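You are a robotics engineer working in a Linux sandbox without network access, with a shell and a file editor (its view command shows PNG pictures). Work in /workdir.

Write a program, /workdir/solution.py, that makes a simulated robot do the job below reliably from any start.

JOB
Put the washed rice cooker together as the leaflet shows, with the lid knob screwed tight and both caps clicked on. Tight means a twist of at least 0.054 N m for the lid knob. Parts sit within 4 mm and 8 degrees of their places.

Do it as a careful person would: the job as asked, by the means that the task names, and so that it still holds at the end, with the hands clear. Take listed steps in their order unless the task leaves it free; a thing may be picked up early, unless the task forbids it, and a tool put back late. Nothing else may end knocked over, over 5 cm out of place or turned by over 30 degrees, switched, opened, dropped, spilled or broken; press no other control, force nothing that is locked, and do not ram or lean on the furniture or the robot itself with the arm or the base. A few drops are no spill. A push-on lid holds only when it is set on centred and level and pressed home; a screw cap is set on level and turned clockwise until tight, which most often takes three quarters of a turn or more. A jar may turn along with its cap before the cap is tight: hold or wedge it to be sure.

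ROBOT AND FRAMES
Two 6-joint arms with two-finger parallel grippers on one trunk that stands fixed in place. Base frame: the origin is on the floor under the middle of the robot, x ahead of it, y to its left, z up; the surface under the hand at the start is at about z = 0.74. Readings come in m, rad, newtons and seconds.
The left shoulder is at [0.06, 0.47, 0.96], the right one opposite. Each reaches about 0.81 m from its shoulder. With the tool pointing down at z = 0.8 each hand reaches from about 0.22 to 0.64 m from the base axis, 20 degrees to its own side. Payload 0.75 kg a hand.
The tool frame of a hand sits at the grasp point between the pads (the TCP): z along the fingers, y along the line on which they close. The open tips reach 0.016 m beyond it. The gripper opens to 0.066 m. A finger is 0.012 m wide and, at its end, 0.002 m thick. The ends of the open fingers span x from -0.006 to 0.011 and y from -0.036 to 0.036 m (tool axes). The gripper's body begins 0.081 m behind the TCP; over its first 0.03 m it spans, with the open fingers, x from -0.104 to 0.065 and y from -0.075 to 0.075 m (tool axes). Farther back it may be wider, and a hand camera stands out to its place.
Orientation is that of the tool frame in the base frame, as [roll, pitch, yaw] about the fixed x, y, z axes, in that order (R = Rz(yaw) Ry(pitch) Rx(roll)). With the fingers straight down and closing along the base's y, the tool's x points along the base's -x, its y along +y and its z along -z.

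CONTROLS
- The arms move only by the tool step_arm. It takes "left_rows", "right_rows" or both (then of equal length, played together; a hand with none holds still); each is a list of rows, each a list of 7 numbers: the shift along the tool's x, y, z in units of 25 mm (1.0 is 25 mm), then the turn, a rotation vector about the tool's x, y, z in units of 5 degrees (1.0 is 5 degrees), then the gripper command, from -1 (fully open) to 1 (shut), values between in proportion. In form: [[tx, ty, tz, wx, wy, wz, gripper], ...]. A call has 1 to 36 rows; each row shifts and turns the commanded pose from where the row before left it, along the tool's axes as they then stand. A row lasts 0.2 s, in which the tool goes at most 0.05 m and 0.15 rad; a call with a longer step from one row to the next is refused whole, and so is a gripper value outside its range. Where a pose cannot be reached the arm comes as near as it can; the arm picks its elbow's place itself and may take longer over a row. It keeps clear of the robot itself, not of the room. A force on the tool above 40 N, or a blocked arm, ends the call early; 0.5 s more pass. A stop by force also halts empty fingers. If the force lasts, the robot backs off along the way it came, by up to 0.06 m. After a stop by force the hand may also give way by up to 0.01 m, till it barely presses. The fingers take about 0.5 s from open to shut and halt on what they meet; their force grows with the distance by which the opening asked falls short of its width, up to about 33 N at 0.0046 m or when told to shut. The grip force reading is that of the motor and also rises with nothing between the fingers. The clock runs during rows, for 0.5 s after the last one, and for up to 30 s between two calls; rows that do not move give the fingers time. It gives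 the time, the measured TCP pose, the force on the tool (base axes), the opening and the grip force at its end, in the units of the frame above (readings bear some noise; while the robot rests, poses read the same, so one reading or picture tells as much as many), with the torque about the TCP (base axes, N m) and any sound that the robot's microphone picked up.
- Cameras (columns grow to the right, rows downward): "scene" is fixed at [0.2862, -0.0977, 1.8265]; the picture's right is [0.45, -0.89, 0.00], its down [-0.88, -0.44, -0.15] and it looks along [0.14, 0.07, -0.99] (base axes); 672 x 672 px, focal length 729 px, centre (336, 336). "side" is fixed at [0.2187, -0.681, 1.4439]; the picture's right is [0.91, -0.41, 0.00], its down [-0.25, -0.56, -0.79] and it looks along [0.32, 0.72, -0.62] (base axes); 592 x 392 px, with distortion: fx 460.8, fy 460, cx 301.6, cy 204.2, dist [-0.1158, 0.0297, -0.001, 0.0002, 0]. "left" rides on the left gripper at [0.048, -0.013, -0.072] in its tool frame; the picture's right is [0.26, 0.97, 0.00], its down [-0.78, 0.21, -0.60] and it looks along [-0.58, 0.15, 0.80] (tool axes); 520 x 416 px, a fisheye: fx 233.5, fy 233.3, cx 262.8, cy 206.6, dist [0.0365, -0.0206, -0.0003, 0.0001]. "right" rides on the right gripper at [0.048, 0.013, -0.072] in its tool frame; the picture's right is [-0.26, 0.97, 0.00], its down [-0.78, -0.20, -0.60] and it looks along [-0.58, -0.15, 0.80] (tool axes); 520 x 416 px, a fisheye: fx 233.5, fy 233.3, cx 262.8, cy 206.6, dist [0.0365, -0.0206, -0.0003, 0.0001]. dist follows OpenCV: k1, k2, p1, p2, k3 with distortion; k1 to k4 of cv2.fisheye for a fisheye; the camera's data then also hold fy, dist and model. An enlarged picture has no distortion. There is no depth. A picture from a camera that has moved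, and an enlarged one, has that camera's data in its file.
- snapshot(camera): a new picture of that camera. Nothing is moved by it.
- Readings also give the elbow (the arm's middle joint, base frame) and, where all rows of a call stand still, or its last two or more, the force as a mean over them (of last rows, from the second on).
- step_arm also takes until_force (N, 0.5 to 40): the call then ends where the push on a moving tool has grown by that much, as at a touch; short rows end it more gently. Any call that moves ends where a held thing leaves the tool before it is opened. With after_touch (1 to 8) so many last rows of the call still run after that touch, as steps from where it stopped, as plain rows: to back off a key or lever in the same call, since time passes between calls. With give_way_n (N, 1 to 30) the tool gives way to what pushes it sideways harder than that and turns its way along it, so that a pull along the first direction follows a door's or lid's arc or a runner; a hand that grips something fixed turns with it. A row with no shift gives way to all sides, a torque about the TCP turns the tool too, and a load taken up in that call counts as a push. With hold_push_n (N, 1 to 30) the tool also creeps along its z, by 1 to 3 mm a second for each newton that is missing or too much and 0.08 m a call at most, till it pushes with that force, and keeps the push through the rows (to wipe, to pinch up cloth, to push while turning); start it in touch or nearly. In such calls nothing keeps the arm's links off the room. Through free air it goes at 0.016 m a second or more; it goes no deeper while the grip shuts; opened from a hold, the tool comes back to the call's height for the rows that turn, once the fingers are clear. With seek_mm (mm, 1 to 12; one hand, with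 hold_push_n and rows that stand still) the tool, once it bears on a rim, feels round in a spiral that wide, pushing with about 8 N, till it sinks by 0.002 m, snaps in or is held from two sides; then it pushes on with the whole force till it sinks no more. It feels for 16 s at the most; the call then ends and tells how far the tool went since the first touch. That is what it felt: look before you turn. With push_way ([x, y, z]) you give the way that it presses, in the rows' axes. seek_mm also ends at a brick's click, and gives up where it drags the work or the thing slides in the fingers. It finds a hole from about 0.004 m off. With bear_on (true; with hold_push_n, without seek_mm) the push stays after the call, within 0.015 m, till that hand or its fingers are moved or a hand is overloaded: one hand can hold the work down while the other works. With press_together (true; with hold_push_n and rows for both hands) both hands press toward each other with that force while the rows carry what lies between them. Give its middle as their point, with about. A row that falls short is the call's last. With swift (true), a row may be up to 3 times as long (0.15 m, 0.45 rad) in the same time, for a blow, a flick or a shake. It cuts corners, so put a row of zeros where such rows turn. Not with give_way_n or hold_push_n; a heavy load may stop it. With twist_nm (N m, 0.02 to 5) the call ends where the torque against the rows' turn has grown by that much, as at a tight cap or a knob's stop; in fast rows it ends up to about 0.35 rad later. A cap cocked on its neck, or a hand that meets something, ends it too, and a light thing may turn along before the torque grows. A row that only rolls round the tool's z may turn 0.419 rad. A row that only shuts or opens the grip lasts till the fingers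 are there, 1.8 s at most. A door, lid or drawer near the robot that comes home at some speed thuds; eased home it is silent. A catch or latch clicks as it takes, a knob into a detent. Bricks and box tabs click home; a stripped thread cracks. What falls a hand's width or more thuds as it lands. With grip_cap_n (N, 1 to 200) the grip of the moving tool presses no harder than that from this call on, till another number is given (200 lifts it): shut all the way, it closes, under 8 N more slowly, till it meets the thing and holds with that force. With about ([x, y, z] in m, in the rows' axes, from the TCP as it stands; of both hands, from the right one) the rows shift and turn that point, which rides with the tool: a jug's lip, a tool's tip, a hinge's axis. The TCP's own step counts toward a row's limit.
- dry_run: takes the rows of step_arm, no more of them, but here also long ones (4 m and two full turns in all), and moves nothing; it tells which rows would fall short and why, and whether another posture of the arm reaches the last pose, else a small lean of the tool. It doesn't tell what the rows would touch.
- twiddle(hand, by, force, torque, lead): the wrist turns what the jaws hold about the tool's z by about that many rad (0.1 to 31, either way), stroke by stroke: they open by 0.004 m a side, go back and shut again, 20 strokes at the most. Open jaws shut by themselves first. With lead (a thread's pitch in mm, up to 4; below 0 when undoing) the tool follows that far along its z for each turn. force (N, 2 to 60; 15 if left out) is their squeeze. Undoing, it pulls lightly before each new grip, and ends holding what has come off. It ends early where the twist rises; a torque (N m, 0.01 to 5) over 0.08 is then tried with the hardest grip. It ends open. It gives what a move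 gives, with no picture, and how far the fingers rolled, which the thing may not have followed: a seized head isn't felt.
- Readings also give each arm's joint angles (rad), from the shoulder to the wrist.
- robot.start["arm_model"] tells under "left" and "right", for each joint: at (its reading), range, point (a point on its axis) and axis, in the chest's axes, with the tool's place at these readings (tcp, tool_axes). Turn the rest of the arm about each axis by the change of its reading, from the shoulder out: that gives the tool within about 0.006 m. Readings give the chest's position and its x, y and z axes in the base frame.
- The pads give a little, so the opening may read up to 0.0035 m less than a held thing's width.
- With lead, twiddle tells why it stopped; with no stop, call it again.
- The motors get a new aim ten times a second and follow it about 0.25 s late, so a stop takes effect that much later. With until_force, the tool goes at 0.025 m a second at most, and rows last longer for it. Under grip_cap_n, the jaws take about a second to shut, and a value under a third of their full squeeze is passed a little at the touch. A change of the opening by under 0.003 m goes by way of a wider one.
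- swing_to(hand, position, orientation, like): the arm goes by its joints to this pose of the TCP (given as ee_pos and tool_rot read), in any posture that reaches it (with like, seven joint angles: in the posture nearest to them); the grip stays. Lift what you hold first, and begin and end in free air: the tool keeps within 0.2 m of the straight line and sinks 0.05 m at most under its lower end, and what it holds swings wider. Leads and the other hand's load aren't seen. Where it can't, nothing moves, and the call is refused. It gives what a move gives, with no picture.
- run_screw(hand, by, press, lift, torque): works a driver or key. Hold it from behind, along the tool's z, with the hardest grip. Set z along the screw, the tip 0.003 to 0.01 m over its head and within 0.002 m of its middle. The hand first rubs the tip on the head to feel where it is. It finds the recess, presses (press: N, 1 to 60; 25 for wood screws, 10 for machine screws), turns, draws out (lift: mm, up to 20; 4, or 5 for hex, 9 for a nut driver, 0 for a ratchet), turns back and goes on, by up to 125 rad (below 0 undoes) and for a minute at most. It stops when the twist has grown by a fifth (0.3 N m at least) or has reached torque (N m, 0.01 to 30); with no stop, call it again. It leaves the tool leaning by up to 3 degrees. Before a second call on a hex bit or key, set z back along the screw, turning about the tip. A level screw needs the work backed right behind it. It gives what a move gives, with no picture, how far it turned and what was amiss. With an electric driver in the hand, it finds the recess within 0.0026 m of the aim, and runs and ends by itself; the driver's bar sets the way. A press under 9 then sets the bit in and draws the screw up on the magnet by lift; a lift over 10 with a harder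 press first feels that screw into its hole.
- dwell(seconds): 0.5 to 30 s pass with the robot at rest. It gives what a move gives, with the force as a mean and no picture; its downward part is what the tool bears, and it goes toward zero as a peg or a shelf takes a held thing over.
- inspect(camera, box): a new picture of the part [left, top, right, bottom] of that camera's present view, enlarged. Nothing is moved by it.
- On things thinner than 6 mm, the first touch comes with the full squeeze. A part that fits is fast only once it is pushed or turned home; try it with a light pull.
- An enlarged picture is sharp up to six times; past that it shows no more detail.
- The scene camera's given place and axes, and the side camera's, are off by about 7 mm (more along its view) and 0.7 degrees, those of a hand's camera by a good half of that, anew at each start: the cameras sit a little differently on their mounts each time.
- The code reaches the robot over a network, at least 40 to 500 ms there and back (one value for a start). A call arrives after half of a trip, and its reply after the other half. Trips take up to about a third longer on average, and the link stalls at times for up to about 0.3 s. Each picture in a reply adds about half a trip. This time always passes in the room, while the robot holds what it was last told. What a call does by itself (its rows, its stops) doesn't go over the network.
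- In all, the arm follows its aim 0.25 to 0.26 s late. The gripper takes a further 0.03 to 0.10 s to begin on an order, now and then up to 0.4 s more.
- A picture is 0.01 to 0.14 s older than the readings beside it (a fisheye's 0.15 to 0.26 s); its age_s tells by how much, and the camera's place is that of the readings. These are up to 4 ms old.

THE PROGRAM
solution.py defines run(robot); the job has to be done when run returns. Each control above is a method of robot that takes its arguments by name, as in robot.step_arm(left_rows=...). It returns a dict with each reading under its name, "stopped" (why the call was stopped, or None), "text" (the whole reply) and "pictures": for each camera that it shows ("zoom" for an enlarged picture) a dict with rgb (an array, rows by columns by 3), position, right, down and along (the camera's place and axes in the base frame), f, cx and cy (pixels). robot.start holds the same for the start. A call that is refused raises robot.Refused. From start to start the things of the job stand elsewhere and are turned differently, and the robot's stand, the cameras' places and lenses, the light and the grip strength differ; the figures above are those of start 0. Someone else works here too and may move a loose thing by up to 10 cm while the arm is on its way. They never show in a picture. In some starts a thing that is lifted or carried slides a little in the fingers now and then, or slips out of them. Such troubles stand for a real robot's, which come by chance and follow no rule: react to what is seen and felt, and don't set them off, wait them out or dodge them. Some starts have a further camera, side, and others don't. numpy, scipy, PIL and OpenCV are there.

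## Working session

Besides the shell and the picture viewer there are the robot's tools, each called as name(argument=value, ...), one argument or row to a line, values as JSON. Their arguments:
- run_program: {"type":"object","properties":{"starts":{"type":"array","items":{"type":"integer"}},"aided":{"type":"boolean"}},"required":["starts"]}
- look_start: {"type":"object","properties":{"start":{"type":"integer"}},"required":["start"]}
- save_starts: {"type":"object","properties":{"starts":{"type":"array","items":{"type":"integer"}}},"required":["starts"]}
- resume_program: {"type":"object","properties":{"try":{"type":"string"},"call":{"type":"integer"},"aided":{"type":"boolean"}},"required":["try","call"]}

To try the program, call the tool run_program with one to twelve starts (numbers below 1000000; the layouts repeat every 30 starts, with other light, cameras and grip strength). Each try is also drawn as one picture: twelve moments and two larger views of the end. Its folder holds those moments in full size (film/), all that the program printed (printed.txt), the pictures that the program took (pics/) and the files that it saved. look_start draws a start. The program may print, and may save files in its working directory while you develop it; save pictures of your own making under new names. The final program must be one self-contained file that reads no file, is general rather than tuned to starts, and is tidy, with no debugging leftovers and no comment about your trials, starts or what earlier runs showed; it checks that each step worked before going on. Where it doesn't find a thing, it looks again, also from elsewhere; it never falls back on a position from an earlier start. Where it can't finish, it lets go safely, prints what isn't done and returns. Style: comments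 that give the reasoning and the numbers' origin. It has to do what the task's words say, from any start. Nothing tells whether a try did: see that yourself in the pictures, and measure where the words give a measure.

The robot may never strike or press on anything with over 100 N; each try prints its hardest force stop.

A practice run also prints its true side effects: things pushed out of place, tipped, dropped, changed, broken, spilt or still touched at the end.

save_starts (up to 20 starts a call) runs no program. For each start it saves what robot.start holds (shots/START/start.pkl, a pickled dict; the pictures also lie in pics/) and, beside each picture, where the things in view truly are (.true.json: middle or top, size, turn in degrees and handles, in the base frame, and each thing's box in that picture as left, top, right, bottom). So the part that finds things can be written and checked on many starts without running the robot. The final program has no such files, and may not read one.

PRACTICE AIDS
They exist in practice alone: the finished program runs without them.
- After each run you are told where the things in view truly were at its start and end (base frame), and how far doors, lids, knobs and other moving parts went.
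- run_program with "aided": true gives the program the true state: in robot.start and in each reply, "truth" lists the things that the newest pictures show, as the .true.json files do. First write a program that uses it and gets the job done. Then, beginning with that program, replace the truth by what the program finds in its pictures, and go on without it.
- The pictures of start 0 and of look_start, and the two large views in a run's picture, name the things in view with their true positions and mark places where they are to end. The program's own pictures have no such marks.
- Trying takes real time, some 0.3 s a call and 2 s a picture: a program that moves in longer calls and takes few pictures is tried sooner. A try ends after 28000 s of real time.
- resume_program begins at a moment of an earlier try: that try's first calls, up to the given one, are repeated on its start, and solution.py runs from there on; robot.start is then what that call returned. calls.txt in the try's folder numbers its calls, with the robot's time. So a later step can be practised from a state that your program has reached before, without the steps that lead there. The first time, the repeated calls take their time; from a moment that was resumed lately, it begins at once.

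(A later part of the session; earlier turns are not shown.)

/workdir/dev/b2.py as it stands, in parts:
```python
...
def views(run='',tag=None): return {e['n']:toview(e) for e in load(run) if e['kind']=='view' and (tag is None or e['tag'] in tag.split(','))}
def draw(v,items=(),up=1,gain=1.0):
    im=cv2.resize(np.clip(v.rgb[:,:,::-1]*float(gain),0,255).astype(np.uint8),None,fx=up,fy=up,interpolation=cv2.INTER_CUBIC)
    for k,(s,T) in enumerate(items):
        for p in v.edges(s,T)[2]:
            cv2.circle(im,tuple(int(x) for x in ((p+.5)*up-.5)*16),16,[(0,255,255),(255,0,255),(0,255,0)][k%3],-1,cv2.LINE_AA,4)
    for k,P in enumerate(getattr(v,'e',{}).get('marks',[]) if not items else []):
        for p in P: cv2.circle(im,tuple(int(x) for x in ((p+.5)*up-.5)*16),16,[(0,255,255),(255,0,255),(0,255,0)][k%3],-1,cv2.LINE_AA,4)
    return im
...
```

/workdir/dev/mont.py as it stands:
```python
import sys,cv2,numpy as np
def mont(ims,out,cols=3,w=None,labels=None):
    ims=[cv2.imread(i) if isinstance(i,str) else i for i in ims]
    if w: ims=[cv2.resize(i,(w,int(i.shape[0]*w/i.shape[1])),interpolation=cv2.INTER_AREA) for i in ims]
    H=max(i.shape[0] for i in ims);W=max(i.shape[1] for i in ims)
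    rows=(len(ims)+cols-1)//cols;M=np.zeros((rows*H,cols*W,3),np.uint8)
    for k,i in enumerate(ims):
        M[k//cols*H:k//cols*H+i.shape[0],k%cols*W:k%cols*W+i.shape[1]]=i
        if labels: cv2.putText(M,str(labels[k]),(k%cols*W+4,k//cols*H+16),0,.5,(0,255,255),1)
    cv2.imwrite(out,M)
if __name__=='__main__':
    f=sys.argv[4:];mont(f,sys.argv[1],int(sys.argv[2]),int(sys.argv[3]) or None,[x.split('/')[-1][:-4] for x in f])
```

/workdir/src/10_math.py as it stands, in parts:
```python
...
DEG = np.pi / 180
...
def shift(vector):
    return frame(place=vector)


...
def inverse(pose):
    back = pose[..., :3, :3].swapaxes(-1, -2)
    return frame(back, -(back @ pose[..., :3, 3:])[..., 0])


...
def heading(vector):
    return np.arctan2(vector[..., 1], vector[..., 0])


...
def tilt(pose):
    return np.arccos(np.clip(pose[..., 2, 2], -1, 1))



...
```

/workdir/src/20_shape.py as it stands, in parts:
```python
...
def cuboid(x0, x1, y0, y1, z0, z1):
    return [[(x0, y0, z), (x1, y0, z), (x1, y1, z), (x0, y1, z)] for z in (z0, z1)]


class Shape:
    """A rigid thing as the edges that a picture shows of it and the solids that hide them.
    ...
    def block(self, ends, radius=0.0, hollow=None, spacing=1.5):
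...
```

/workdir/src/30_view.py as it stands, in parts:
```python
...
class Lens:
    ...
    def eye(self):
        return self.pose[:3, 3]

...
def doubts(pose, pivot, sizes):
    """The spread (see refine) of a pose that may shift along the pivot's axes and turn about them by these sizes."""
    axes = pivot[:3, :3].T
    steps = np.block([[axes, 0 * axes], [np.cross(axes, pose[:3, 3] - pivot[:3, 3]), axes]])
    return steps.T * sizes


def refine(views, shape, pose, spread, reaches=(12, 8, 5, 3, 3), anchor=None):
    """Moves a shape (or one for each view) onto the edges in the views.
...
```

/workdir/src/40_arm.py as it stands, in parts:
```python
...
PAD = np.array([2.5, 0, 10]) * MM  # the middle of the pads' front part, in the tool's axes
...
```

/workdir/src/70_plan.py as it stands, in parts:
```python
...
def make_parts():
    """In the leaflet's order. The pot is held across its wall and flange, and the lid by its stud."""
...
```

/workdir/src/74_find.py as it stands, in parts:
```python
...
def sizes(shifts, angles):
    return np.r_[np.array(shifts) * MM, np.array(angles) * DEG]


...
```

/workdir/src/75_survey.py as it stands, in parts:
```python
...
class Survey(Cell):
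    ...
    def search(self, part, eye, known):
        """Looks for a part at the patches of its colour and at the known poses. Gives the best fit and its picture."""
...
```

```bash
cd /workdir; ls runs | tail -12; grep -v '   sink' runs/037_start60/notes.txt | cut -c1-210 | sed -n 30,200p
```

```text
035_start4
035_start5
036_start32
036_start33
036_start34
036_start35
037_start60
037_start62
037_start64
037_start66
038_start2
038_start3
[59 111s] search paddle holder [-176.  -106.    25.2] 0.55
[61 114s] search drip cup [-162.   110.    22.8] 0.61
[63 116s] search lid knob [-250.   -32.    13.2] 0.28
[64 117s] search lid knob [154.  296.   13.2] 0.17
[65 119s] search lid knob [  6.  116.   13.2] 0.16
[66 120s] search lid knob [ 102.  -270.    13.2] 0.11
[67 121s] search lid knob [-312.   -44.    13.2] 0.02
[69 125s] hole lid knob [ 1.   0.2 -0. ] sight 0.50 dark 0.03
[72 129s] search switch cap [-250.   172.     8.8] 0.68
[72 129s] hole switch cap [-0. -0. -1.] sight 0.95 dark -0.00
[74 132s] hole switch cap [-0.9  0.3  0. ] sight 0.52 dark 0.90
[77 135s] search vent cap [  34.  -432.     8.4] 0.14
[78 137s] search vent cap [-114.  -288.     8.4] 0.37
[78 137s] hole vent cap [-0.  0. -1.] sight 0.98 dark -0.00
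[79 138s] cooker 0.6 [-0. -0. -0. -0. -0.  0.]
[80 138s] check switch cap 0.62 [ 0.1 -0.  -0.   0.2  2.1 -3.8]
[80 142s] ===== switch cap Lw26:0@178>0@0 Lw26:37@0>52@0
[82 146s] look switch cap 0.55 180 [ -0.5  -0.9  -0.2   1.  -17.   -2.3]
[87 150s] pick miss [ 0.2  0.3 -1.9 11.9  5.8 -2.7]
[88 151s] shut pad [-253.9  172.     2. ] w 25.5 gf 20 F [ 0.8 -1.9  0.5] M [ 6.  0. -5.]
[89 153s] lifted pad [-254.5  173.1   30.7] w 25.5 gf 20 F [-1.5  1.1 -5. ] M [-10.  -7.   1.]
[93 159s] held 0.72 0.78 102 [  0.1   0.    0.2  -8.1 -15.6   2. ]
[93 159s] room [0.4 0.4 0.4] free 6.6 elbow 1.34
[97 165s] peck 0 [0. 0.] hover [-0.  -0.3 -1.5  5.4  4.6 -1. ]
[99 167s] open pad [-177.5   -9.3   12.8] w 41.5 gf 0 F [ 2.1 -3.9  0.7] M [11.  7.  3.]
[101 169s] look switch cap 0.62 156 [ -0.7   0.4  -0.2  -0.8 -16.6  -0.6]
[101 169s] ===== switch cap Lw26:38@0>52@0
[103 172s] look switch cap 0.57 205 [ 0.6  0.  -0.4  4.2 19.7  5.5]
[109 177s] pick miss [-0.3  0.7 -0.8  6.8 -2.   4.4]
[110 178s] shut pad [-177.4  -10.5   10.5] w 25.5 gf 20 F [ 0.6 -1.4  0.6] M [-12.   9.  -6.]
[111 181s] lifted pad [-177.   -11.2   42.2] w 25.5 gf 20 F [ 2.4 -7.3 -4.1] M [-9.  5. -9.]
[118 194s] held 0.71 0.76 133 [ 0.6 -0.1 -1.   0.6 -6.2  1.8]
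[118 194s] base cooker 0.47 594 [ 0.1 -0.2 -0.5  3.4  3.7  5.9]
[118 194s] room [0.4 0.5 0.5] free 3.0 elbow 1.65
[124 200s] peck 0 [0. 0.] hover [ -0.4   0.3 -11.4  10.1 -12.4  21.1]
[135 216s] held 0.8 0.83 130 [ -0.2   0.1  -0.1  -3.7 -12.2  -2.1]
[136 218s] open pad [-100.4    0.8   56.9] w 41.5 gf 0 F [-0.9  2.3  0.7] M [-3.  0. -8.]
[138 219s] look switch cap 0.64 185 [  1.4  -2.7  -1.7 -30.1  54.8  31.7]
[138 220s] press Lw0:15@0>15@0
[144 228s] push 4 [ 0.4 -0.2 -0.1 -1.9  3.3  8.6]
[144 228s]  pad [-94.8   0.1  66. ] w 3.2 gf 0 F [-0.7  1.2  4.7] M [ 0.  6. -2.]
[145 229s] push 7 [ 1.6 -0.1  1.9  1.3 -5.9  4.8]
[145 229s]  pad [-96.   0.  64.] w 3.2 gf 0 F [-6.2  6.5  7.3] M [-8.  1. -6.]
[146 231s]    >> None heard: snap
[146 231s] push 10 [ 1.5 -0.2  4.3 -0.9 -5.7  0.1]
[146 231s]  pad [-95.9   0.2  61.6] w 3.2 gf 0 F [-7.7  5.  10.1] M [-2. 15. -2.]
[147 234s] FIT switch cap True {'switch cap'}
[147 234s]    truth switch cap switch ca [419.  55. 801.] y90.0 t0; rice cook [501.  65. 802.] y-90.0 t0;
[147 234s] SAVED s1.pkl after call 147
[149 237s] cooker 0.6 [ 0.   0.1 -0.  -0.  -0.  -4.9]
[150 238s] check drip cup 0.61 [ 0.   0.  -0.   1.4 -0.1 -1. ]
[150 238s] ===== drip cup Lw40:0@71>0@0
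[152 240s] look drip cup 0.56 349 [-0.4 -0.2 -0.2 -0.1 -3.  -0.8]
[157 245s] pick miss [ 0.3  0.3 -1.2  2.6  2.   0.6]
[158 246s] shut pad [-164.9  106.5   29.8] w 38.9 gf 20 F [ 0.8 -0.6  0.7] M [ -9. -15.  -6.]
[159 247s] lifted pad [-166.7  108.2   58.4] w 38.9 gf 20 F [-0.8  1.3 -4.2] M [ -8. -12.   1.]
[166 257s] held 0.53 0.53 298 [ 0.2 -0.   1.   5.1  7.8 -2.7]
[166 257s] base cooker 0.51 513 [ 0.3  0.2 -0.7  0.1  1.2  2.4]
[166 257s] room [0.4 0.4 0.4] free 9.3 elbow 0.96
[172 263s] peck 0 [0. 0.] hover [ -0.7  -0.4 -19.9   1.8  -0.7  -0.7]
[180 271s] open pad [  0.1 103.   79.2] w 56.0 gf 0 F [-1.8  0.7  2.2] M [ -5. -15.  -2.]
[182 273s] look drip cup 0.55 286 [-1.3  0.2 -0.6 -4.9  9.5  3.8]
[182 273s] FIT drip cup True {'switch cap'}
[182 273s]    truth drip cup drip cup [516. 156. 819.] y-90.0 t0; rice cook [501.  65. 802.] y-90.0 t0;
[182 273s] SAVED s2.pkl after call 182
[184 276s] cooker 0.59 [-0.   0.2 -0.   0.  -0.  -4.7]
[185 277s] check inner pot 0.4 [ 0.2  0.1 -0.   1.2 -1.7  0.1]
[185 277s] ===== inner pot Lw7:11@-119>12@-75
[187 279s] look inner pot 0.58 171 [-0.6  0.8  0.2  0.7  2.   0. ]
[192 283s] pick miss [-0.4  0.3 -1.9 -1.   0.1  2.4]
[194 286s] shut pad [ 50.5 278.4  71.7] w 7.2 gf 20 F [ 6.2 -1.3  5.2] M [10. 18. -3.]
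[195 288s] lifted pad [ 48.4 280.1  97.3] w 6.4 gf 20 F [-0.7  0.5 -6. ] M [  0. -17.   2.]
[200 297s] held 0.19 0.42 158 [ -0.7   6.4  13.  -70.6   6.8  37.9]
[200 297s] base cooker 0.4 505 [ 0.9  0.2  0.1 -0.6 -6.4  3.4]
[200 297s] room [0.5 0.6 0.6] free 13.8 elbow 0.95
[201 300s] peck 0 [0. 0.] hover [ -0.6  -0.6 -61.1 -47.8 -34.8  22.9]
[210 315s] open pad [-13.7  62.4 127.9] w 23.2 gf 0 F [ 3.1 -2.9  0.1] M [1. 0. 1.]
[212 318s] look inner pot 0.57 156 [-1.5  0.5 -0.5 -7.1 -6.3  0. ]
[212 318s] FIT inner pot True {'switch cap'}
[212 318s]    truth inner pot inner pot [515.  55. 834.] y-45.0 t0; rice cook [501.  65. 802.] y-90.0 t0;
[212 318s] SAVED s3.pkl after call 212
[214 320s] cooker 0.61 [ 0.   0.3 -0.   0.  -0.  -4.2]
[215 321s] check steam basket 0.52 [ 0.   0.   0.   0.5 -0.1  0. ]
[215 321s] ===== steam basket Lw16:22@-89>22@-45
[217 324s] look steam basket 0.54 257 [-0.1 -0.7  0.1 -6.7  0.1 -0. ]
[222 329s] pick miss [ -0.6  -0.4  -1.   -8.4  12.9 -13.2]
[223 330s] shut pad [-146.5  224.6   28.9] w 15.1 gf 20 F [ 1.8 -0.   0.7] M [-14.   6.   4.]
[224 332s] lifted pad [-149.1  224.7   58.2] w 15.1 gf 21 F [-1.3  0.1 -5.4] M [-1. -9.  2.]
[230 342s] held 0.47 0.47 175 [ 0.4 -0.2  0.5  5.6  1.8 -2.1]
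[230 342s] base inner pot 0.43 55 [ 0.2  0.1 -0.5 -2.9 -3.1  0. ]
[230 342s] room [0.4 0.5 0.5] free 30.0 elbow 0.99
[234 347s] peck 0 [0. 0.] hover [  0.2  -0.4 -25.9  -5.2  -0.5   5. ]
[240 357s] open pad [ -0.6   1.5 127.5] w 31.9 gf 0 F [ 2.6 -1.9  1.6] M [13.  6.  0.]
[242 360s] look steam basket 0.49 248 [ 0.   0.  -0.8 -4.8 -2.8 -0. ]
[242 360s] FIT steam basket True {'switch cap'}
[242 360s]    truth steam basket steam bas [515.  56. 867.] y-46.0 t0; rice cook [501.  65. 802.] y-90.0 t0;
[242 360s] SAVED s4.pkl after call 242
[244 363s] cooker 0.62 [ 0.   0.3 -0.   0.  -0.  -4.2]
[245 364s] check lid 0.46 [ 0.2  0.  -0.  -0.2 -0.5 -2.1]
[245 365s] ===== lid Rw5:34@-15>45@77 Lw5:30@-87>30@2
[248 369s] look lid 0.36 661 [-1.  -1.  -2.5 -0.8 -6.9 -3.3]
[253 373s] pick miss [-0.5  0.4 -1.8 -6.9  4.8 -1.5]
[254 375s] shut pad [ 109.3 -232.4   34.5] w 4.9 gf 20 F [1.7 2.4 2.9] M [ -9.  17. -13.]
[255 378s] lifted pad [ 108.3 -233.1   58.6] w 4.9 gf 20 F [ 4.8  3.7 -5.5] M [ 3. -9.  6.]
[261 391s] held 0.32 0.32 275 [-0.3  0.1  0.8  5.5 -9.7 10.9]
[261 391s] base steam basket 0.55 15 [-0.5  0.4 -1.   5.6 -0.1 -0. ]
[261 391s] room [0.2 0.2 0.2] free 14.9 elbow 0.75
[266 398s] peck 0 [0. 0.] hover [ 0.3  0.3 -8.9  2.8 -2.8 -2.1]
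[270 404s] open pad [ -1.1   1.6 155.9] w 20.9 gf 0 F [4.2 3.6 0.7] M [-11.   8.  11.]
[273 406s] look lid 0.38 598 [-1.   0.4 -0.7 10.8 -0.4  4.6]
[273 406s] ===== lid Lw5:29@-87>30@2
[276 411s] look lid 0.45 358 [  0.2  -1.   -0.1 -15.6   0.   -5.6]
[282 415s] pick miss [-0.2 -0.6 -1.1 -2.6  1.5 -3. ]
[284 420s] shut pad [ -0.4   1.6 156. ] w 4.9 gf 20 F [ 1.1 -0.8  3.4] M [11. -1. -3.]
[285 425s] lifted pad [ -1.8   3.9 178.9] w 4.9 gf 19 F [-0.8  0.7 -5.7] M [ -9. -13.   2.]
[291 435s] held 0.44 0.44 181 [ 0.1  0.1  0.3 -1.7 -4.4  0.7]
[291 435s] base steam basket 0.48 59 [-1.7  0.7  0.4  0.8 -0.3  0. ]
[291 435s] room [0.4 0.4 0.4] free 14.2 elbow 0.92
[300 448s] peck 0 [0. 0.] hover [ 0.1  0.3 -7.9 -3.9 -3.1  5.2]
[304 452s] open pad [ -3.    4.2 157.7] w 20.9 gf 0 F [-2.9  4.5 -1. ] M [-13.  -3.  -4.]
[306 454s] look lid 0.43 347 [-1.7  0.8 -0.6  2.1  0.  -0.9]
[306 454s] FIT lid True {'switch cap'}
[306 454s]    truth lid cooker li [514.  57. 889.] y-87.0 t0; rice cook [501.  65. 802.] y-90.0 t0;
[306 454s] SAVED s5.pkl after call 306
[308 457s] cooker 0.61 [ 0.   0.2 -0.   0.  -0.  -4.3]
[309 458s] check lid knob 0.41 [  0.7  -0.4   0.    0.2  -1.9 -44.7]
[309 458s] ===== lid knob Lw32:14@6>75@-102
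[311 463s] look lid knob 0.54 150 [-0.1 -1.2  0.4 -0.9  7.5 -0.5]
[319 469s] pick miss [-0.1  1.1 -1.3  6.1 -1.7 -1.6]
[320 470s] shut pad [-255.5  -34.     7.8] w 30.4 gf 21 F [ 1.4 -2.5  1. ] M [13.  4.  9.]
[321 473s] lifted pad [-257.1  -33.    36.8] w 30.4 gf 20 F [ 0.   1.2 -4. ] M [-12.  -5.  -4.]
[327 485s] held 0.56 0.56 122 [ 0.7  0.1  0.9 -1.2 -0.   4.8]
[327 485s] base lid 0.33 354 [ 0.2 -1.  -0.2  1.8  2.8  8.4]
[327 485s] room [0.3 0.3 0.3] free 8.5 elbow 1.16
[335 495s] peck 0 [0. 0.] hover [  0.2  -0.1 -10.    1.5   4.2  -4.2]
[342 507s] held 0.53 0.53 102 [ -0.1  -0.    0.3   0.1 -26.4   0.3]
[343 509s] open pad [ -1.7   5.1 162.3] w 48.4 gf 0 F [ 4.2 -1.3  1.4] M [ -4.   8. -12.]
[345 511s] look lid knob 0.36 113 [ 0.1 -2.  -0.3 -5.9  2.   0. ]
[347 514s] lid 0.49 0.48
[347 514s] strokes left 3 -109.99999999999999 lean 35.00000000000003
[354 525s] push pad [ -0.2   1.3 166.4] w 30.7 gf 20 F [-5.2  5.9  5.8] M [-6.  8. -2.]
[355 539s] turn pad [ -1.6  -1.7 166.1] w 30.7 gf 20 F [-10.6   6.3   3. ] M [ -6. -31.   6.]
[363 557s] push pad [  0.9   0.2 165.5] w 31.3 gf 20 F [-6.6  7.1  6.2] M [-29.   3.  -9.]
[364 568s] turn pad [ -1.1  -2.  165.6] w 31.3 gf 20 F [-10.2   6.5   3. ] M [ -1. -35.   6.]
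[373 586s] push pad [ -0.5   0.9 165.9] w 30.7 gf 20 F [-4.9  6.2  6.4] M [-8.  5. -3.]
[374 597s] turn pad [ -1.1  -1.  165.8] w 30.7 gf 20 F [-10.4   6.5   3.4] M [  0. -19.   7.]
[379 607s] lid 0.54 0.47
[379 607s] TURNED [-331.1   -3.4  327.7   -1.6] centre [-0.8  1. ]
[379 607s]    truth  lid knob [514.  55. 910.] y-117.0 t0; cooker li [514.  55. 889.] y-91.0 t0; steam bas [515.  54. 867.] y-46.0 t0; inner pot [516.  55. 834.] y-45.0 t0; rice cook [501.  65. 802.] y-90.0 t0;
[379 607s] strokes left 3 -109.99999999999999 lean 35.00000000000003
[390 622s] push pad [  0.8  -1.1 166.5] w 30.7 gf 20 F [-5.4  6.4  3.5] M [-11.   2.  -4.]
[391 640s] turn pad [ -2.4  -0.8 166.4] w 30.4 gf 20 F [-10.7   5.9   2.2] M [  1. -24.  10.]
[402 661s] push pad [  0.9  -0.5 166.4] w 31.0 gf 20 F [-5.9  7.4  4.9] M [-8. 10.  2.]
[403 673s] turn pad [ -1.6  -2.4 166.2] w 31.0 gf 20 F [-9.7  5.5  4.3] M [ -1. -19.  12.]
[413 692s] push pad [  1.    0.8 164.2] w 30.7 gf 20 F [-3.8  3.2  5.4] M [-19.  -1.  -7.]
[414 710s] turn pad [ -2.2  -1.8 164.1] w 30.7 gf 20 F [-10.5   6.9   3.9] M [  0. -24.   9.]
[419 718s] lid 0.56 0.49
[419 718s] TURNED [-331.1   -6.2  652.7   -7.7] centre [-1.6 -0.1]
[419 718s]    truth  lid knob [514.  54. 909.] y-90.0 t0; cooker li [514.  54. 889.] y-97.0 t0; steam bas [515.  54. 867.] y-47.0 t0; inner pot [516.  55. 834.] y-45.0 t0; rice cook [501.  65. 802.] y-90.0 t0;
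[419 718s] strokes left 3 -109.99999999999999 lean 35.00000000000003
[428 732s] push pad [  1.7  -0.3 166.4] w 30.2 gf 20 F [-2.6  3.2  7.4] M [14.  7.  5.]
[429 747s] turn pad [ -1.9  -2.4 166.3] w 30.2 gf 20 F [-11.1   6.    3.9] M [ -6. -34.   9.]
[437 760s] push pad [  0.6  -1.  164.4] w 31.0 gf 19 F [-2.   1.6  8.1] M [ 0. 12. 11.]
[438 776s] turn pad [  0.2  -0.1 164.5] w 31.0 gf 20 F [-10.3   5.9   2.1] M [ -8. -31.  10.]
[447 790s] push pad [  1.8  -0.7 165.2] w 31.0 gf 20 F [-2.2  0.8  8.7] M [-9.  9.  5.]
[448 802s] turn pad [  0.7  -2.1 165.3] w 31.0 gf 20 F [-10.4   6.8   4.5] M [ -3. -20.  10.]
[453 811s] lid 0.59 0.49
[453 811s] TURNED [-330.9   -8.   975.5  -15.8] centre [ 0.1 -1.1]
[453 811s]    truth  lid knob [516.  53. 908.] y-64.0 t0; cooker li [516.  53. 889.] y-105.0 t0; steam bas [515.  54. 867.] y-48.0 t0; inner pot [517.  55. 834.] y-45.0 t0; rice cook [501.  65. 802.] y-90.0 t0;
[453 811s] strokes left 1 -109.46162114749558 lean 35.00000000000003
[461 821s] push pad [  1.6  -0.2 166.6] w 30.2 gf 20 F [-6.8  8.   6.4] M [-18.   5.  -6.]
```

```bash
cd /workdir; cat dev/calls.py dev/pick.py dev/show.py; cat src/55_room.py; sed -n 1,101p src/10_math.py
```

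```text
exec(open('/workdir/dev/b2.py').read())
# calls.py RUN a b [thing,thing]
np.set_printoptions(precision=2)
for e in load(sys.argv[1]):
    if e['kind']=='step_arm' and int(sys.argv[2])<=e['n']<=int(sys.argv[3]):
        r=e['reply'];T={t['name']:t for t in r.get('truth') or []}
        h='left' if 'left_rows' in e['args'] else 'right'
        print(e['n'],e['tag'],h[0],len(e['args'][h+'_rows']),(np.array(r[h+'_ee_pos'])*1e3).round(1),'q',(np.array(r[h+'_joint angles'])[[0,1,3,4,5,6]]*1e3).astype(int),'F',r[h+'_contact_force'],*[f"{k[:6]} {(np.array(T[k]['centre'])*1e3).astype(int)} y{T[k]['yaw']:.0f} t{T[k]['tilt']}" for k in (sys.argv[4].split(',') if len(sys.argv)>4 else []) if k in T],'snap'*('snap' in r['text']))
exec(open('/workdir/dev/b2.py').read())
# pick.py RUN n,n,n width cols [gain]
V=views(sys.argv[1]);L=[(int(n),V[int(n)]) for n in sys.argv[2].split(',')]
mont([draw(v,gain=float(sys.argv[5]) if len(sys.argv)>5 else 1.2) for n,v in L],'/workdir/v/a.png',int(sys.argv[4]),int(sys.argv[3]),[f"{n} {v.e['cam']} {v.e['tag']}" for n,v in L])
exec(open('/workdir/dev/b2.py').read())
# show.py RUN tags width cols [all] [gain]
V=views(sys.argv[1],sys.argv[2]);mode=sys.argv[5] if len(sys.argv)>5 else 'zoom'
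L=[(n,v) for n,v in V.items() if mode=='all' or (mode=='zoom')!=v.fisheye]
mont([draw(v,gain=float(sys.argv[6]) if len(sys.argv)>6 else 1.2) for n,v in L],'/workdir/v/a.png',int(sys.argv[4]),int(sys.argv[3]),[f"{n} {v.e['cam']} {v.e['tag']}" for n,v in L])


# ---------------------------------------------------------------- keeping clear

class Thing:
    """A shape at a pose in the world."""

    home, order = np.eye(4), 1

    def __init__(self, name, shape, pose=None):
        self.name, self.shape, self.pose = name, shape, pose
        self.low, self.high = shape.skin.min(0), shape.skin.max(0)
        self.middle = (self.low + self.high) / 2
        self.radius = norm(shape.skin - self.middle).max()

    def at(self, pose):
        twin = copy.copy(self)
        twin.pose = pose
        return twin

    @property
    def centre(self):
        return carry(self.pose, self.middle)


def finger_points():
    """Points on the finger on the +y side when shut, from its cross-sections (z; x from, to; y from, to)."""
    sections = np.array([(16, -2.4, 7.3, 0, 2), (0, -8, 11.5, 1.6, 9), (-20, -15, 19, 3.5, 19), (-38, -22, 31, 5.3, 29),
                         (-52, -29, 32, 6, 30), (-81, -20, 20, 7, 30)])
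    points = []
    for z in (16, 13, 10, 6, 2, -2, -7, -12, -18, -24, -31, -38, -45, -52, -62, -72):
        x0, x1, y0, y1 = (np.interp(-z, -sections[:, 0], column) for column in sections.T[1:])
        points += [(x, y, z) for x in np.linspace(x0, x1, 3 if z > -10 else 4) for y in (y0, y1)]
        points += [(x, (y0 + y1) / 2, z) for x in (x0, x1) if z < -10]
    return np.array(points) * MM


FINGER = finger_points()
# The rest of the hand as balls (x, y, z, radius): rails, motor, wrist, the bracket at the back, and the camera.
PALM = np.array([(x, y, -94, 18) for x in (-5, 5) for y in range(-60, 61, 20)] +
                [(-12, 0, -120, 38), (-8, 0, -160, 38), (0, 0, -200, 42)] +
                [(x, y, -122, 24) for x in (-55, -78, -100) for y in (-10, 10)] +
                [(x, y, z, 14) for x, z in ((50, -76), (52, -96), (32, -92)) for y in (-14, 0, 14)]) * MM


def hand_balls(opening, load=None):
    """The hand, and what it holds (a thing posed in the tool's axes), as rows of x, y, z and radius."""
    points = [(FINGER + Y * opening / 2) * [1, side, 1] for side in (-1, 1)]
    if load is not None:
        points.append(carry(load.pose, load.shape.skin))
    return np.vstack([np.pad(np.vstack(points), ((0, 0), (0, 1))), PALM])


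def clearance(poses, balls, things, enough=0.03):
    """For each of a stack of poses, the least distance of the balls from the things, up to `enough`."""
    points = carry(poses, balls[:, :3])
    radii = np.broadcast_to(balls[:, 3], points.shape[:2])
    least = np.full(points.shape[:2], enough)
    extent = (norm(balls[:, :3]) + balls[:, 3]).max()
    for thing in things:
        if (norm(poses[:, :3, 3] - thing.centre) < thing.radius + extent + enough).any():
            local = carry(inverse(thing.pose), points)
            near = np.maximum(thing.low - local, local - thing.high).max(-1) - radii < least
            if near.any():
                least[near] = np.minimum(least[near], thing.shape.distance(local[near]) - radii[near])
    return least.min(1)
import contextlib
import copy
import itertools

import cv2
import numpy as np
from scipy.optimize import least_squares, nnls
from scipy.spatial import ConvexHull
from scipy.spatial.transform import Rotation

MM = 1e-3
DEG = np.pi / 180
X, Y, Z = np.eye(3)


# ---------------------------------------------------------------- poses

def turn(vector):
    return cv2.Rodrigues(np.asarray(vector, float))[0]


def turn_vector(matrix):
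    return Rotation.from_matrix(matrix[:3, :3]).as_rotvec()


def turns(axis, angles):
    """Rotation matrices about one axis."""
    cross = np.cross(np.eye(3), axis)
    angles = np.asarray(angles, float)[..., None, None]
    return np.eye(3) + np.sin(angles) * cross + (1 - np.cos(angles)) * (cross @ cross)


def frame(rotation=np.eye(3), place=(0, 0, 0)):
    """A pose, or a stack of poses."""
    pose = np.zeros(np.broadcast_shapes(rotation.shape[:-2], np.shape(place)[:-1]) + (4, 4))
    pose[..., :3, :3], pose[..., :3, 3], pose[..., 3, 3] = rotation, place, 1
    return pose


def shift(vector):
    return frame(place=vector)


def spin(vector):
    return frame(turn(vector))


def inverse(pose):
    back = pose[..., :3, :3].swapaxes(-1, -2)
    return frame(back, -(back @ pose[..., :3, 3:])[..., 0])


def carry(pose, points):
    if pose.ndim > 2:
        return points @ pose[..., :3, :3].swapaxes(-1, -2) + pose[..., None, :3, 3]
    return np.asarray(points, float) @ pose[:3, :3].T + pose[:3, 3]


def nudged(pose, step):
    """The pose shifted by step[:3] and turned about its own origin by step[3:], in the outer axes."""
    return frame(turn(step[3:]) @ pose[:3, :3], pose[:3, 3] + step[:3])


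def gap(a, b):
    """The step that takes pose a to pose b (see nudged)."""
    return np.r_[b[:3, 3] - a[:3, 3], turn_vector(b[:3, :3] @ a[:3, :3].T)]


def norm(vectors):
    return np.linalg.norm(vectors, axis=-1)


def unit(vectors):
    return vectors / (norm(vectors)[..., None] + 1e-12)


def dot(a, b):
    return (a * b).sum(-1)


def heading(vector):
    return np.arctan2(vector[..., 1], vector[..., 0])


def wrap(angle, period=2 * np.pi):
    return (angle + period / 2) % period - period / 2


def tilt(pose):
    return np.arccos(np.clip(pose[..., 2, 2], -1, 1))



def between(a, b, count):
    """Poses on the straight way from a to b, without a."""
    return np.array([nudged(a, gap(a, b) * share) for share in np.arange(1, count + 1) / count])


def tool_pose(place, course, lean=0.0):
    """Fingers down, then leant so that they point along the course. The hand's camera is on the near side."""
    return frame(turns(Z, course) @ turns(Y, np.pi - lean), place)
```

```bash
cd /workdir; for s in 60 62 64 66; do echo == $s; grep -E 'TURNED|strokes|TROUBLE|FIT' runs/037_start$s/notes.txt | cut -c1-130 | awk 'NR>5' | head -48; done
```

```text
== 60
[347 514s] strokes left 3 -109.99999999999999 lean 35.00000000000003
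[379 607s] TURNED [-331.1   -3.4  327.7   -1.6] centre [-0.8  1. ]
[379 607s] strokes left 3 -109.99999999999999 lean 35.00000000000003
[419 718s] TURNED [-331.1   -6.2  652.7   -7.7] centre [-1.6 -0.1]
[419 718s] strokes left 3 -109.99999999999999 lean 35.00000000000003
[453 811s] TURNED [-330.9   -8.   975.5  -15.8] centre [ 0.1 -1.1]
[453 811s] strokes left 1 -109.46162114749558 lean 35.00000000000003
[467 846s] TURNED [-109.6   -8.7 1076.5  -24.4] centre [-1.2  1. ]
[467 846s] strokes left 1 32.44125589893371 lean 35.00000000000003
[482 876s] TURNED [  32.7   32.6 1076.4    8.2] centre [-1.5  1.5]
[482 876s] strokes left 1 -8.159594920439776 lean 35.00000000000003
[497 908s] TURNED [  -7.5   -7.5 1076.4    0.6] centre [-0.9  1.2]
[497 908s] FIT lid knob True {'switch cap', 'lid knob'}
[578 1070s] FIT vent cap True {'switch cap', 'lid knob', 'vent cap'}
[613 1126s] FIT paddle holder True {'switch cap', 'lid knob', 'vent cap'}
[674 1221s] FIT paddle True {'switch cap', 'lid knob', 'vent cap'}
[689 1237s] TROUBLE the paddle is not where it should be
[767 1358s] TROUBLE the paddle is not where it should be
[773 1365s] TROUBLE no way to take the paddle to its place
[776 1369s] TROUBLE no way to take the paddle to its place
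[779 1374s] TROUBLE no way to take the paddle to its place
[783 1381s] TROUBLE no way to take the paddle to its place
[787 1388s] TROUBLE no way to take the paddle to its place
[790 1392s] TROUBLE no way to take the paddle to its place
[793 1397s] TROUBLE no way to take the paddle to its place
[796 1402s] TROUBLE no way to take the paddle to its place
[799 1407s] TROUBLE no way to take the paddle to its place
[802 1411s] TROUBLE no way to take the paddle to its place
== 62
[298 433s] strokes left 4 -82.5 lean 50.0
[341 566s] TURNED [-329.5   -6.1  323.4    0.1] centre [-0.5 -0.5]
[341 566s] strokes left 4 -82.5 lean 50.0
[383 708s] TURNED [-331.3   -9.   645.7   -8.9] centre [-0.3 -0.7]
[383 708s] strokes left 4 -82.5 lean 50.0
[426 833s] TURNED [-330.4   -8.1  968.1  -17. ] centre [ 0.5 -0.4]
[426 833s] strokes left 2 -58.46918143971328 lean 50.0
[452 896s] TURNED [-117.2  -16.8 1068.4  -33.8] centre [ 0.8 -0.3]
[452 897s] strokes left 1 41.79318889566114 lean 50.0
[466 924s] TURNED [  40.9   41.6 1069.1    7.8] centre [2.3 1.9]
[466 924s] strokes left 1 -7.7853560066489695 lean 50.0
[481 958s] TURNED [  -7.5   -7.6 1068.9    0.1] centre [ 0.7 -3.4]
[481 958s] strokes left 1 7.859871602311164 lean 50.0
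[496 988s] TURNED [   7.7    6.9 1068.1    7. ] centre [3.  0.5]
[496 988s] strokes left 1 -7.016545143882466 lean 50.0
[510 1017s] TURNED [  -6.7   -6.3 1068.5    0.7] centre [ 0.5 -3.9]
[510 1017s] strokes left 1 7.325414737147107 lean 50.0
[524 1043s] TURNED [   7.5    6.9 1067.8    7.6] centre [ 4.3 -1.5]
[524 1043s] strokes left 1 -7.555591467401451 lean 50.0
[538 1093s] TURNED [  -6.8   -1.1 1073.5    6.5] centre [ 6.1 -4.4]
[538 1093s] strokes left 1 -14.999999999999998 lean 50.0
[545 1107s] TROUBLE the fingers do not hold it
[554 1128s] strokes left 1 -14.999999999999998 lean 50.0
[569 1177s] TURNED [ -14.5   -5.1 1082.9    3.1] centre [ 4.9 -5.2]
[569 1177s] strokes left 1 4.888177056359437 lean 50.0
[583 1220s] TURNED [   4.9    4.9 1083.     8.1] centre [ 5.5 -4.1]
[583 1220s] strokes left 1 -8.058163656026801 lean 50.0
[592 1259s] TROUBLE stopped in row 3 (left hand): the held thing left the tool; the commanded pose is now the measured one
[600 1274s] FIT lid knob True {'lid knob', 'switch cap'}
[603 1282s] strokes left 1 -97.38460402248263 lean 50.0
[617 1319s] TURNED [ -96.7  -94.2 1085.5  -86.8] centre [-1.3 -3.8]
[669 1407s] strokes left 1 95.11114442124996 lean 50.0
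[683 1450s] TURNED [  94.4   86.8 1077.9   -0.4] centre [2.7 1.4]
[683 1450s] strokes left 1 8.360238661920961 lean 50.0
[700 1487s] TURNED [   7.8    8.  1078.     7.6] centre [1.2 0.1]
[700 1487s] strokes left 1 -7.605466654883507 lean 50.0
[714 1515s] TURNED [  -6.7   -1.8 1083.     5.8] centre [ 0.2 -3.6]
[714 1515s] strokes left 1 -14.999999999999998 lean 50.0
[728 1552s] TURNED [ -14.2  -11.1 1086.    -5.4] centre [ 1.  -3.9]
[728 1552s] strokes left 1 13.366776955577091 lean 50.0
[742 1596s] TURNED [  13.9   13.2 1085.3    7.8] centre [ 4.8 -0.1]
[742 1596s] strokes left 1 -7.828760872495845 lean 50.0
[756 1631s] TURNED [  -6.9   -2.8 1089.4    5. ] centre [ 5. -3.]
[756 1631s] strokes left 1 -14.999999999999998 lean 50.0
[766 1667s] TROUBLE stopped in row 21 (left hand): the held thing left the tool; the commanded pose is now the measured one
[775 1685s] strokes left 1 -14.999999999999998 lean 50.0
[788 1733s] TURNED [ -14.4  -14.6 1089.2   -7.6] centre [ 5.6 -3.6]
[788 1733s] strokes left 1 15.615866643025027 lean 50.0
== 64
[395 662s] TROUBLE the lid is not where it should be
[430 714s] TROUBLE the lid is not where it should be
[456 758s] TROUBLE the lid is not where it should be
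[482 804s] TROUBLE the lid is not where it should be
[509 849s] TROUBLE the lid is not where it should be
[537 897s] TROUBLE the lid is not where it should be
[566 939s] TROUBLE the lid is not where it should be
[596 987s] TROUBLE the lid is not where it should be
[625 1028s] TROUBLE the lid is not where it should be
[656 1072s] TROUBLE the lid is not where it should be
[752 1248s] TROUBLE the lid is not where it should be
[765 1269s] FIT lid knob False {'switch cap'}
[786 1293s] TROUBLE the lid is not where it should be
[821 1338s] TROUBLE the lid is not where it should be
[871 1420s] TROUBLE the vent is not to be seen
[886 1463s] FIT vent cap True {'switch cap', 'vent cap'}
[916 1539s] FIT paddle holder True {'switch cap', 'vent cap'}
[957 1590s] FIT paddle True {'switch cap', 'vent cap'}
[965 1599s] strokes left 3 -109.99999999999999 lean 45.0
[998 1680s] TURNED [-330.3   -4.4  325.9    0.4] centre [-0.5 -0.7]
[998 1680s] strokes left 3 -109.99999999999999 lean 45.0
[1030 1780s] TURNED [-332.2   -1.5  656.6   -1. ] centre [-0.7 -0.9]
[1030 1780s] strokes left 3 -109.99999999999999 lean 45.0
[1065 1891s] TURNED [-330.4   -4.4  982.7   -5.4] centre [-0.4 -0.6]
[1065 1891s] strokes left 1 -102.28295325347351 lean 45.0
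[1083 1932s] TURNED [-101.8   -8.1 1076.4  -13.5] centre [-1.3  2.6]
[1083 1932s] strokes left 1 21.511605714668637 lean 45.0
[1097 1963s] TURNED [  21.4   20.8 1075.9    7.3] centre [-2.9  3. ]
[1097 1963s] strokes left 1 -7.333126719780537 lean 45.0
[1111 1997s] TURNED [  -6.6   -5.7 1076.8    1.6] centre [-0.1  1.3]
== 66
[312 407s] strokes left 3 -109.99999999999999 lean 19.99999999999997
[344 479s] TURNED [-330.1   -0.6  329.4    1. ] centre [0.1 0.4]
[344 479s] strokes left 3 -109.99999999999999 lean 19.99999999999997
[378 568s] TURNED [-329.9   -2.   657.3   -1. ] centre [-0.8  1.1]
[378 568s] strokes left 3 -109.99999999999999 lean 19.99999999999997
[411 663s] TURNED [-329.7    0.   987.    -1. ] centre [ 0.1 -1.1]
[411 663s] strokes left 1 -97.96550231674512 lean 19.99999999999997
[425 695s] TURNED [ -98.    -7.  1078.1   -8. ] centre [0.1 1.6]
[425 695s] strokes left 1 15.97740670070936 lean 19.99999999999997
[439 722s] TURNED [  15.5   15.6 1078.1    7.6] centre [-2.2 -0.5]
[439 722s] strokes left 1 -7.588654768941619 lean 19.99999999999997
[453 747s] TURNED [  -7.1   -7.3 1077.9    0.3] centre [-1.   0.4]
[453 747s] FIT lid knob True {'lid knob', 'switch cap'}
[493 806s] FIT vent cap True {'lid knob', 'vent cap', 'switch cap'}
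[671 1189s] TROUBLE the paddle holder is not where it should be
[736 1273s] FIT paddle holder True {'lid knob', 'vent cap', 'switch cap'}
[755 1293s] TROUBLE the paddle holder is not where it should be
[772 1324s] TROUBLE no way to take the paddle to its place
[787 1348s] TROUBLE the paddle is not where it should be
[794 1357s] TROUBLE no way to take the paddle to its place
[806 1376s] TROUBLE no way to take the paddle to its place
[813 1385s] TROUBLE no way to take the paddle to its place
[817 1390s] TROUBLE no way to take the paddle to its place
[821 1396s] TROUBLE no way to take the paddle to its place
[825 1402s] TROUBLE no way to take the paddle to its place
[838 1425s] TROUBLE no way to take the paddle to its place
[854 1449s] TROUBLE no way to take the paddle to its place
[861 1459s] TROUBLE no way to take the paddle to its place
[861 1459s] FIT paddle False {'lid knob', 'vent cap', 'switch cap'}
```

```bash
cd /workdir; cat > dev/held.py <<'E'
import re,glob,sys
rows=[]
for f in sorted(glob.glob('runs/0[23]*/notes.txt')):
    part=None;new=False
    for l in open(f):
        m=re.search(r'===== (.*?) ([LR]w.*)',l)
        if m: part=m.group(1);mv=m.group(2).split()[0];new=True
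        m=re.search(r'\[(\d+) .*\] held ([\d.]+) ([\d.]+) (\d+) \[(.*)\]',l)
        if m and part:
            g=[float(x) for x in m.group(5).split()]
            d=sum(x*x for x in g[:3])**.5;a=sum(x*x for x in g[3:])**.5/17.45
            if (d>2.2 or a>4) : print(f[5:17],m.group(1),part,mv,m.group(2),m.group(3),m.group(4),'d %.1f a %.0f'%(d,a),'first' if new else '')
            rows.append((part,float(m.group(2)),float(m.group(3))));new=False
import numpy as np
for p in set(r[0] for r in rows):
    s=np.array([r[2] for r in rows if r[0]==p]);print(p,len(s),np.percentile(s,[0,10,50,90]).round(2))
E
python3 dev/held.py
```

```text
027_start2/n 121 inner pot Lw7:12@14>12@-30 0.38 0.54 154 d 8.2 a 4 first
027_start20/ 125 inner pot Lw7:12@-75>12@-45 0.5 0.5 128 d 9.1 a 5 first
027_start20/ 389 vent cap Lw19:37@-117>37@0 0.54 0.6 51 d 1.7 a 7 first
027_start20/ 459 vent cap Lw19:37@-117>37@0 0.58 0.7 37 d 1.4 a 5 
027_start20/ 483 vent cap Lw19:60@17>60@-89 0.67 0.71 43 d 5.2 a 2 first
027_start4/n 59 switch cap Rw26:15@71>15@0 0.59 0.59 126 d 3.0 a 2 first
027_start4/n 122 inner pot Lw7:12@60>12@-30 0.55 0.55 144 d 3.2 a 1 first
027_start4/n 187 lid Rw5:30@58>30@63 0.4 0.4 161 d 2.3 a 2 first
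027_start6/n 112 switch cap Lw26:18@6>15@0 0.26 0.69 128 d 4.7 a 30 first
027_start6/n 152 drip cup Lw40:0@0>0@0 0.39 0.51 325 d 3.6 a 1 first
027_start6/n 201 drip cup Lw40:22@100>22@-90 0.41 0.55 291 d 6.9 a 2 first
027_start6/n 225 drip cup Lw40:22@100>22@-90 0.54 0.54 262 d 4.6 a 2 first
027_start6/n 356 drip cup Lw3:0@0>0@0 0.18 0.61 101 d 6.4 a 6 first
037_start60/ 200 inner pot Lw7:11@-119>12@-75 0.19 0.42 158 d 14.5 a 5 first
037_start60/ 563 vent cap Lw19:30@-104>30@0 0.78 0.88 20 d 4.8 a 2 
037_start60/ 661 paddle Rw9:37@-2>37@0 0.47 0.52 200 d 6.3 a 3 first
037_start60/ 714 paddle Rw9:37@0>37@0 0.44 0.53 184 d 11.9 a 9 first
037_start62/ 167 inner pot Lw7:11@14>12@-44 0.51 0.51 131 d 10.1 a 5 first
037_start62/ 654 vent cap Rw19:45@-45>45@48 0.51 0.64 37 d 4.1 a 3 
037_start62/ 1145 paddle Rw9:44@0>45@0 0.46 0.46 58 d 3.9 a 2 first
037_start64/ 163 inner pot Lw7:12@59>12@-44 0.51 0.51 166 d 10.5 a 6 first
037_start64/ 395 lid knob Rw32:29@-29>30@48 0.53 0.53 94 d 2.1 a 11 
037_start64/ 936 paddle Rw9:22@1>22@0 0.47 0.54 180 d 4.4 a 1 first
037_start66/ 88 switch cap Lw26:29@-17>30@0 0.81 0.85 72 d 4.4 a 9 first
037_start66/ 162 inner pot Lw7:11@75>12@13 0.51 0.51 160 d 7.4 a 4 first
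037_start66/ 509 paddle holder Rw56:37@-64>37@88 0.43 0.56 186 d 6.3 a 18 first
037_start66/ 622 paddle holder Rw56:37@-64>37@88 0.56 0.61 139 d 2.8 a 12 
037_start66/ 755 paddle Rw9:52@0>52@0 0.43 0.43 67 d 3.2 a 1 first
drip cup 18 [0.48 0.52 0.56 0.59]
lid 9 [0.32 0.38 0.41 0.45]
vent cap 17 [0.5  0.56 0.65 0.75]
switch cap 14 [0.59 0.6  0.7  0.83]
paddle holder 7 [0.55 0.56 0.58 0.61]
steam basket 7 [0.35 0.39 0.42 0.46]
inner pot 7 [0.42 0.47 0.51 0.54]
lid knob 23 [0.5  0.52 0.58 0.71]
paddle 6 [0.39 0.41 0.49 0.54]
```

```bash
cd /workdir; cat dev/b2.py; grep -v '   sink' runs/037_start66/notes.txt | awk -F'[][ ]' '$2>=494 && $2<=530' | cut -c1-170
```

```text
import glob,pickle,sys,json,time
sys.path.insert(0,'/workdir/dev')
for f in sorted(glob.glob('/workdir/src/*.py')): exec(compile(open(f).read(),f,'exec'))
from mont import mont
note=print
np.set_printoptions(precision=1,suppress=True,linewidth=170)
def rundir(run): return (glob.glob(f'/workdir/runs/{run}') or sorted(glob.glob(f'/workdir/runs/{run}*')))[-1] if run else sorted(glob.glob('/workdir/runs/*'))[-1]
def load(run=''): return pickle.load(open(rundir(run)+'/log2.pkl','rb'))
def toview(e):
    v=View.__new__(View);v.__dict__.update(e['lens']);v.pose=v.pose.copy();v.rgb=e['rgb'];v.screens=[];v.blurred={}
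    v.tone=np.log(cv2.GaussianBlur(v.rgb.astype(np.float32),(0,0),.8)+14)
    if 'tool' in e: v.screens=[(finger_screen(e['width']),e['tool'])]
    v.e=e;return v
def views(run='',tag=None): return {e['n']:toview(e) for e in load(run) if e['kind']=='view' and (tag is None or e['tag'] in tag.split(','))}
def draw(v,items=(),up=1,gain=1.0):
    im=cv2.resize(np.clip(v.rgb[:,:,::-1]*float(gain),0,255).astype(np.uint8),None,fx=up,fy=up,interpolation=cv2.INTER_CUBIC)
    for k,(s,T) in enumerate(items):
        for p in v.edges(s,T)[2]:
            cv2.circle(im,tuple(int(x) for x in ((p+.5)*up-.5)*16),16,[(0,255,255),(255,0,255),(0,255,0)][k%3],-1,cv2.LINE_AA,4)
    for k,P in enumerate(getattr(v,'e',{}).get('marks',[]) if not items else []):
        for p in P: cv2.circle(im,tuple(int(x) for x in ((p+.5)*up-.5)*16),16,[(0,255,255),(255,0,255),(0,255,0)][k%3],-1,cv2.LINE_AA,4)
    return im
def plane(v,T,o,a,b,ra,rb,k=4,gain=2.,grid=10):
    A,B=np.meshgrid(np.arange(ra[0]*k,ra[1]*k)/k,np.arange(rb[1]*k,rb[0]*k,-1)/k)
    P=carry(T,(np.array(o)+A[...,None]*a+B[...,None]*b)*MM)
    im=np.clip(sample(v.rgb,v.pixels(P))[:,:,::-1]*float(gain),0,255).astype(np.uint8).copy()
    for x in range(ra[0],ra[1],grid): im[::6,(x-ra[0])*k]=(0,255,255);cv2.putText(im,str(x),((x-ra[0])*k,10),0,.33,(0,0,255))
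    for x in range(rb[1],rb[0],-grid): im[(rb[1]-x)*k,::6]=(0,255,255);cv2.putText(im,str(x),(0,(rb[1]-x)*k+4),0,.33,(0,0,255))
    return im
class Fake:
    def __init__(s,start): s.start=start
def cell(run='',name='cal.pkl',start=None):
    d=rundir(run);c=Cell(Fake(pickle.load(open((start or d)+'/start.pkl','rb'))))
    for o,x in zip([c]+c.arms,pickle.load(open(d+'/'+name,'rb'))): o.__dict__.update(x)
    return c
[495 808s] cooker 0.53 [ -1.4  -0.2  -0.    0.   -0.  -32.5]
[496 809s] check paddle holder 0.58 [ 0.2 -0.1 -0.  -1.  -0.2 -0.4]
[496 809s] ===== paddle holder Rw56:37@-64>37@88
[498 812s] look paddle holder 0.71 365 [ 0.2 -1.5 -0.5 -4.3  0.9  3. ]
[502 815s] pick miss [-0.4 -0.2 -0.6 -7.3  2.2 -0.3]
[503 816s] shut pad [-218.5 -208.9   32.1] w 55.0 gf 33 F [-1.4 -3.6  0.9] M [-5. -1. -1.]
[504 817s] lifted pad [-220.1 -210.9   59.2] w 55.0 gf 33 F [-0.2 -0.1 -4. ] M [15. -5.  9.]
[509 827s] held 0.43 0.56 186 [  3.4  -0.3  -5.3  14.8 310.    1.9]
[509 827s] base cooker 0.35 384 [ 0.7  0.3 -0.5  3.7 -0.  -4.3]
[509 827s] room [0.2 0.3 0.3] free 20.0 elbow 0.81
[519 861s] peck 0 [0. 0.] hover [ -0.3   0.6 -30.1   5.8 -34.1 -37.5]
[530 904s] peck 1 [-0.4 -0.5] hover [  0.2  -0.4 -26.7   1.8 -24.2 -27.7]
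```

```bash
cd /workdir; cat > dev/t_held.py <<'E'
exec(open('/workdir/dev/b2.py').read())
V=views('037_start66');v=V[508] if 508 in V and not V[508].fisheye else V[509]
print([ (n,V[n].fisheye) for n in V if 500<n<512])
P={p.name:p for p in make_parts()};h=P['paddle holder']
# candidate grasp: closing along X, lean 37
best=[]
for g in h.grasps[:,0][h.widths>0.05]:
    pose=v.e['tool']@inverse(g)
    if tilt(pose)<0.4:
        pads=v.e['tool']@shift(PAD)
        f=refine([v],h.shape,pose,doubts(pose,pads,sizes([1.5,.4,1.5],[2,5,2])),(20,14,9,6,4,3))
        print(round(tilt(pose)/DEG),round(heading(pose[:3,0])/DEG),round(f.score,2),f.count,round(tilt(f.pose)/DEG,1),f.pose[:3,3]*1e3)
        best.append(f)
best.sort(key=lambda f:tilt(f.pose))
a=best[0];b=max(best,key=lambda f:f.score)
mont([draw(v,[(Shape().block(cuboid(0,1,0,1,0,1)),np.eye(4))],gain=1.6),draw(v,[(h.shape,a.pose)],gain=1.6),draw(v,[(h.shape,b.pose)],gain=1.6)],'/workdir/v/a.png',3,620,['raw','unslid %.2f'%a.score,'best %.2f'%b.score])
E
ulimit -v 3000000; timeout 300 python3 dev/t_held.py
```

```text
[(508, False), (509, True)]
16 178 0.22 212 19.0 [  -5.6 -112.2   98.2]
8 178 0.28 359 7.3 [  -5.6 -105.6   94.9]
1 178 0.28 362 7.3 [  -5.6 -105.5   94.9]
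7 178 0.26 371 4.0 [  -5.4 -104.2   94.4]
14 178 0.24 370 3.6 [  -5.4 -103.7   94.3]
22 178 0.21 403 23.5 [ -4.8 -88.6  96.6]
22 -2 0.5 334 0.2 [  -5.5 -100.5   94.5]
14 -2 0.5 333 0.2 [  -5.5 -100.5   94.5]
7 -2 0.5 333 0.2 [  -5.5 -100.6   94.5]
1 -2 0.43 304 5.1 [  -5.5 -100.9   93.9]
8 -2 0.43 301 5.3 [  -5.6 -100.9   93.8]
16 -2 0.56 185 18.0 [  -5.4 -106.1   96.3]
```

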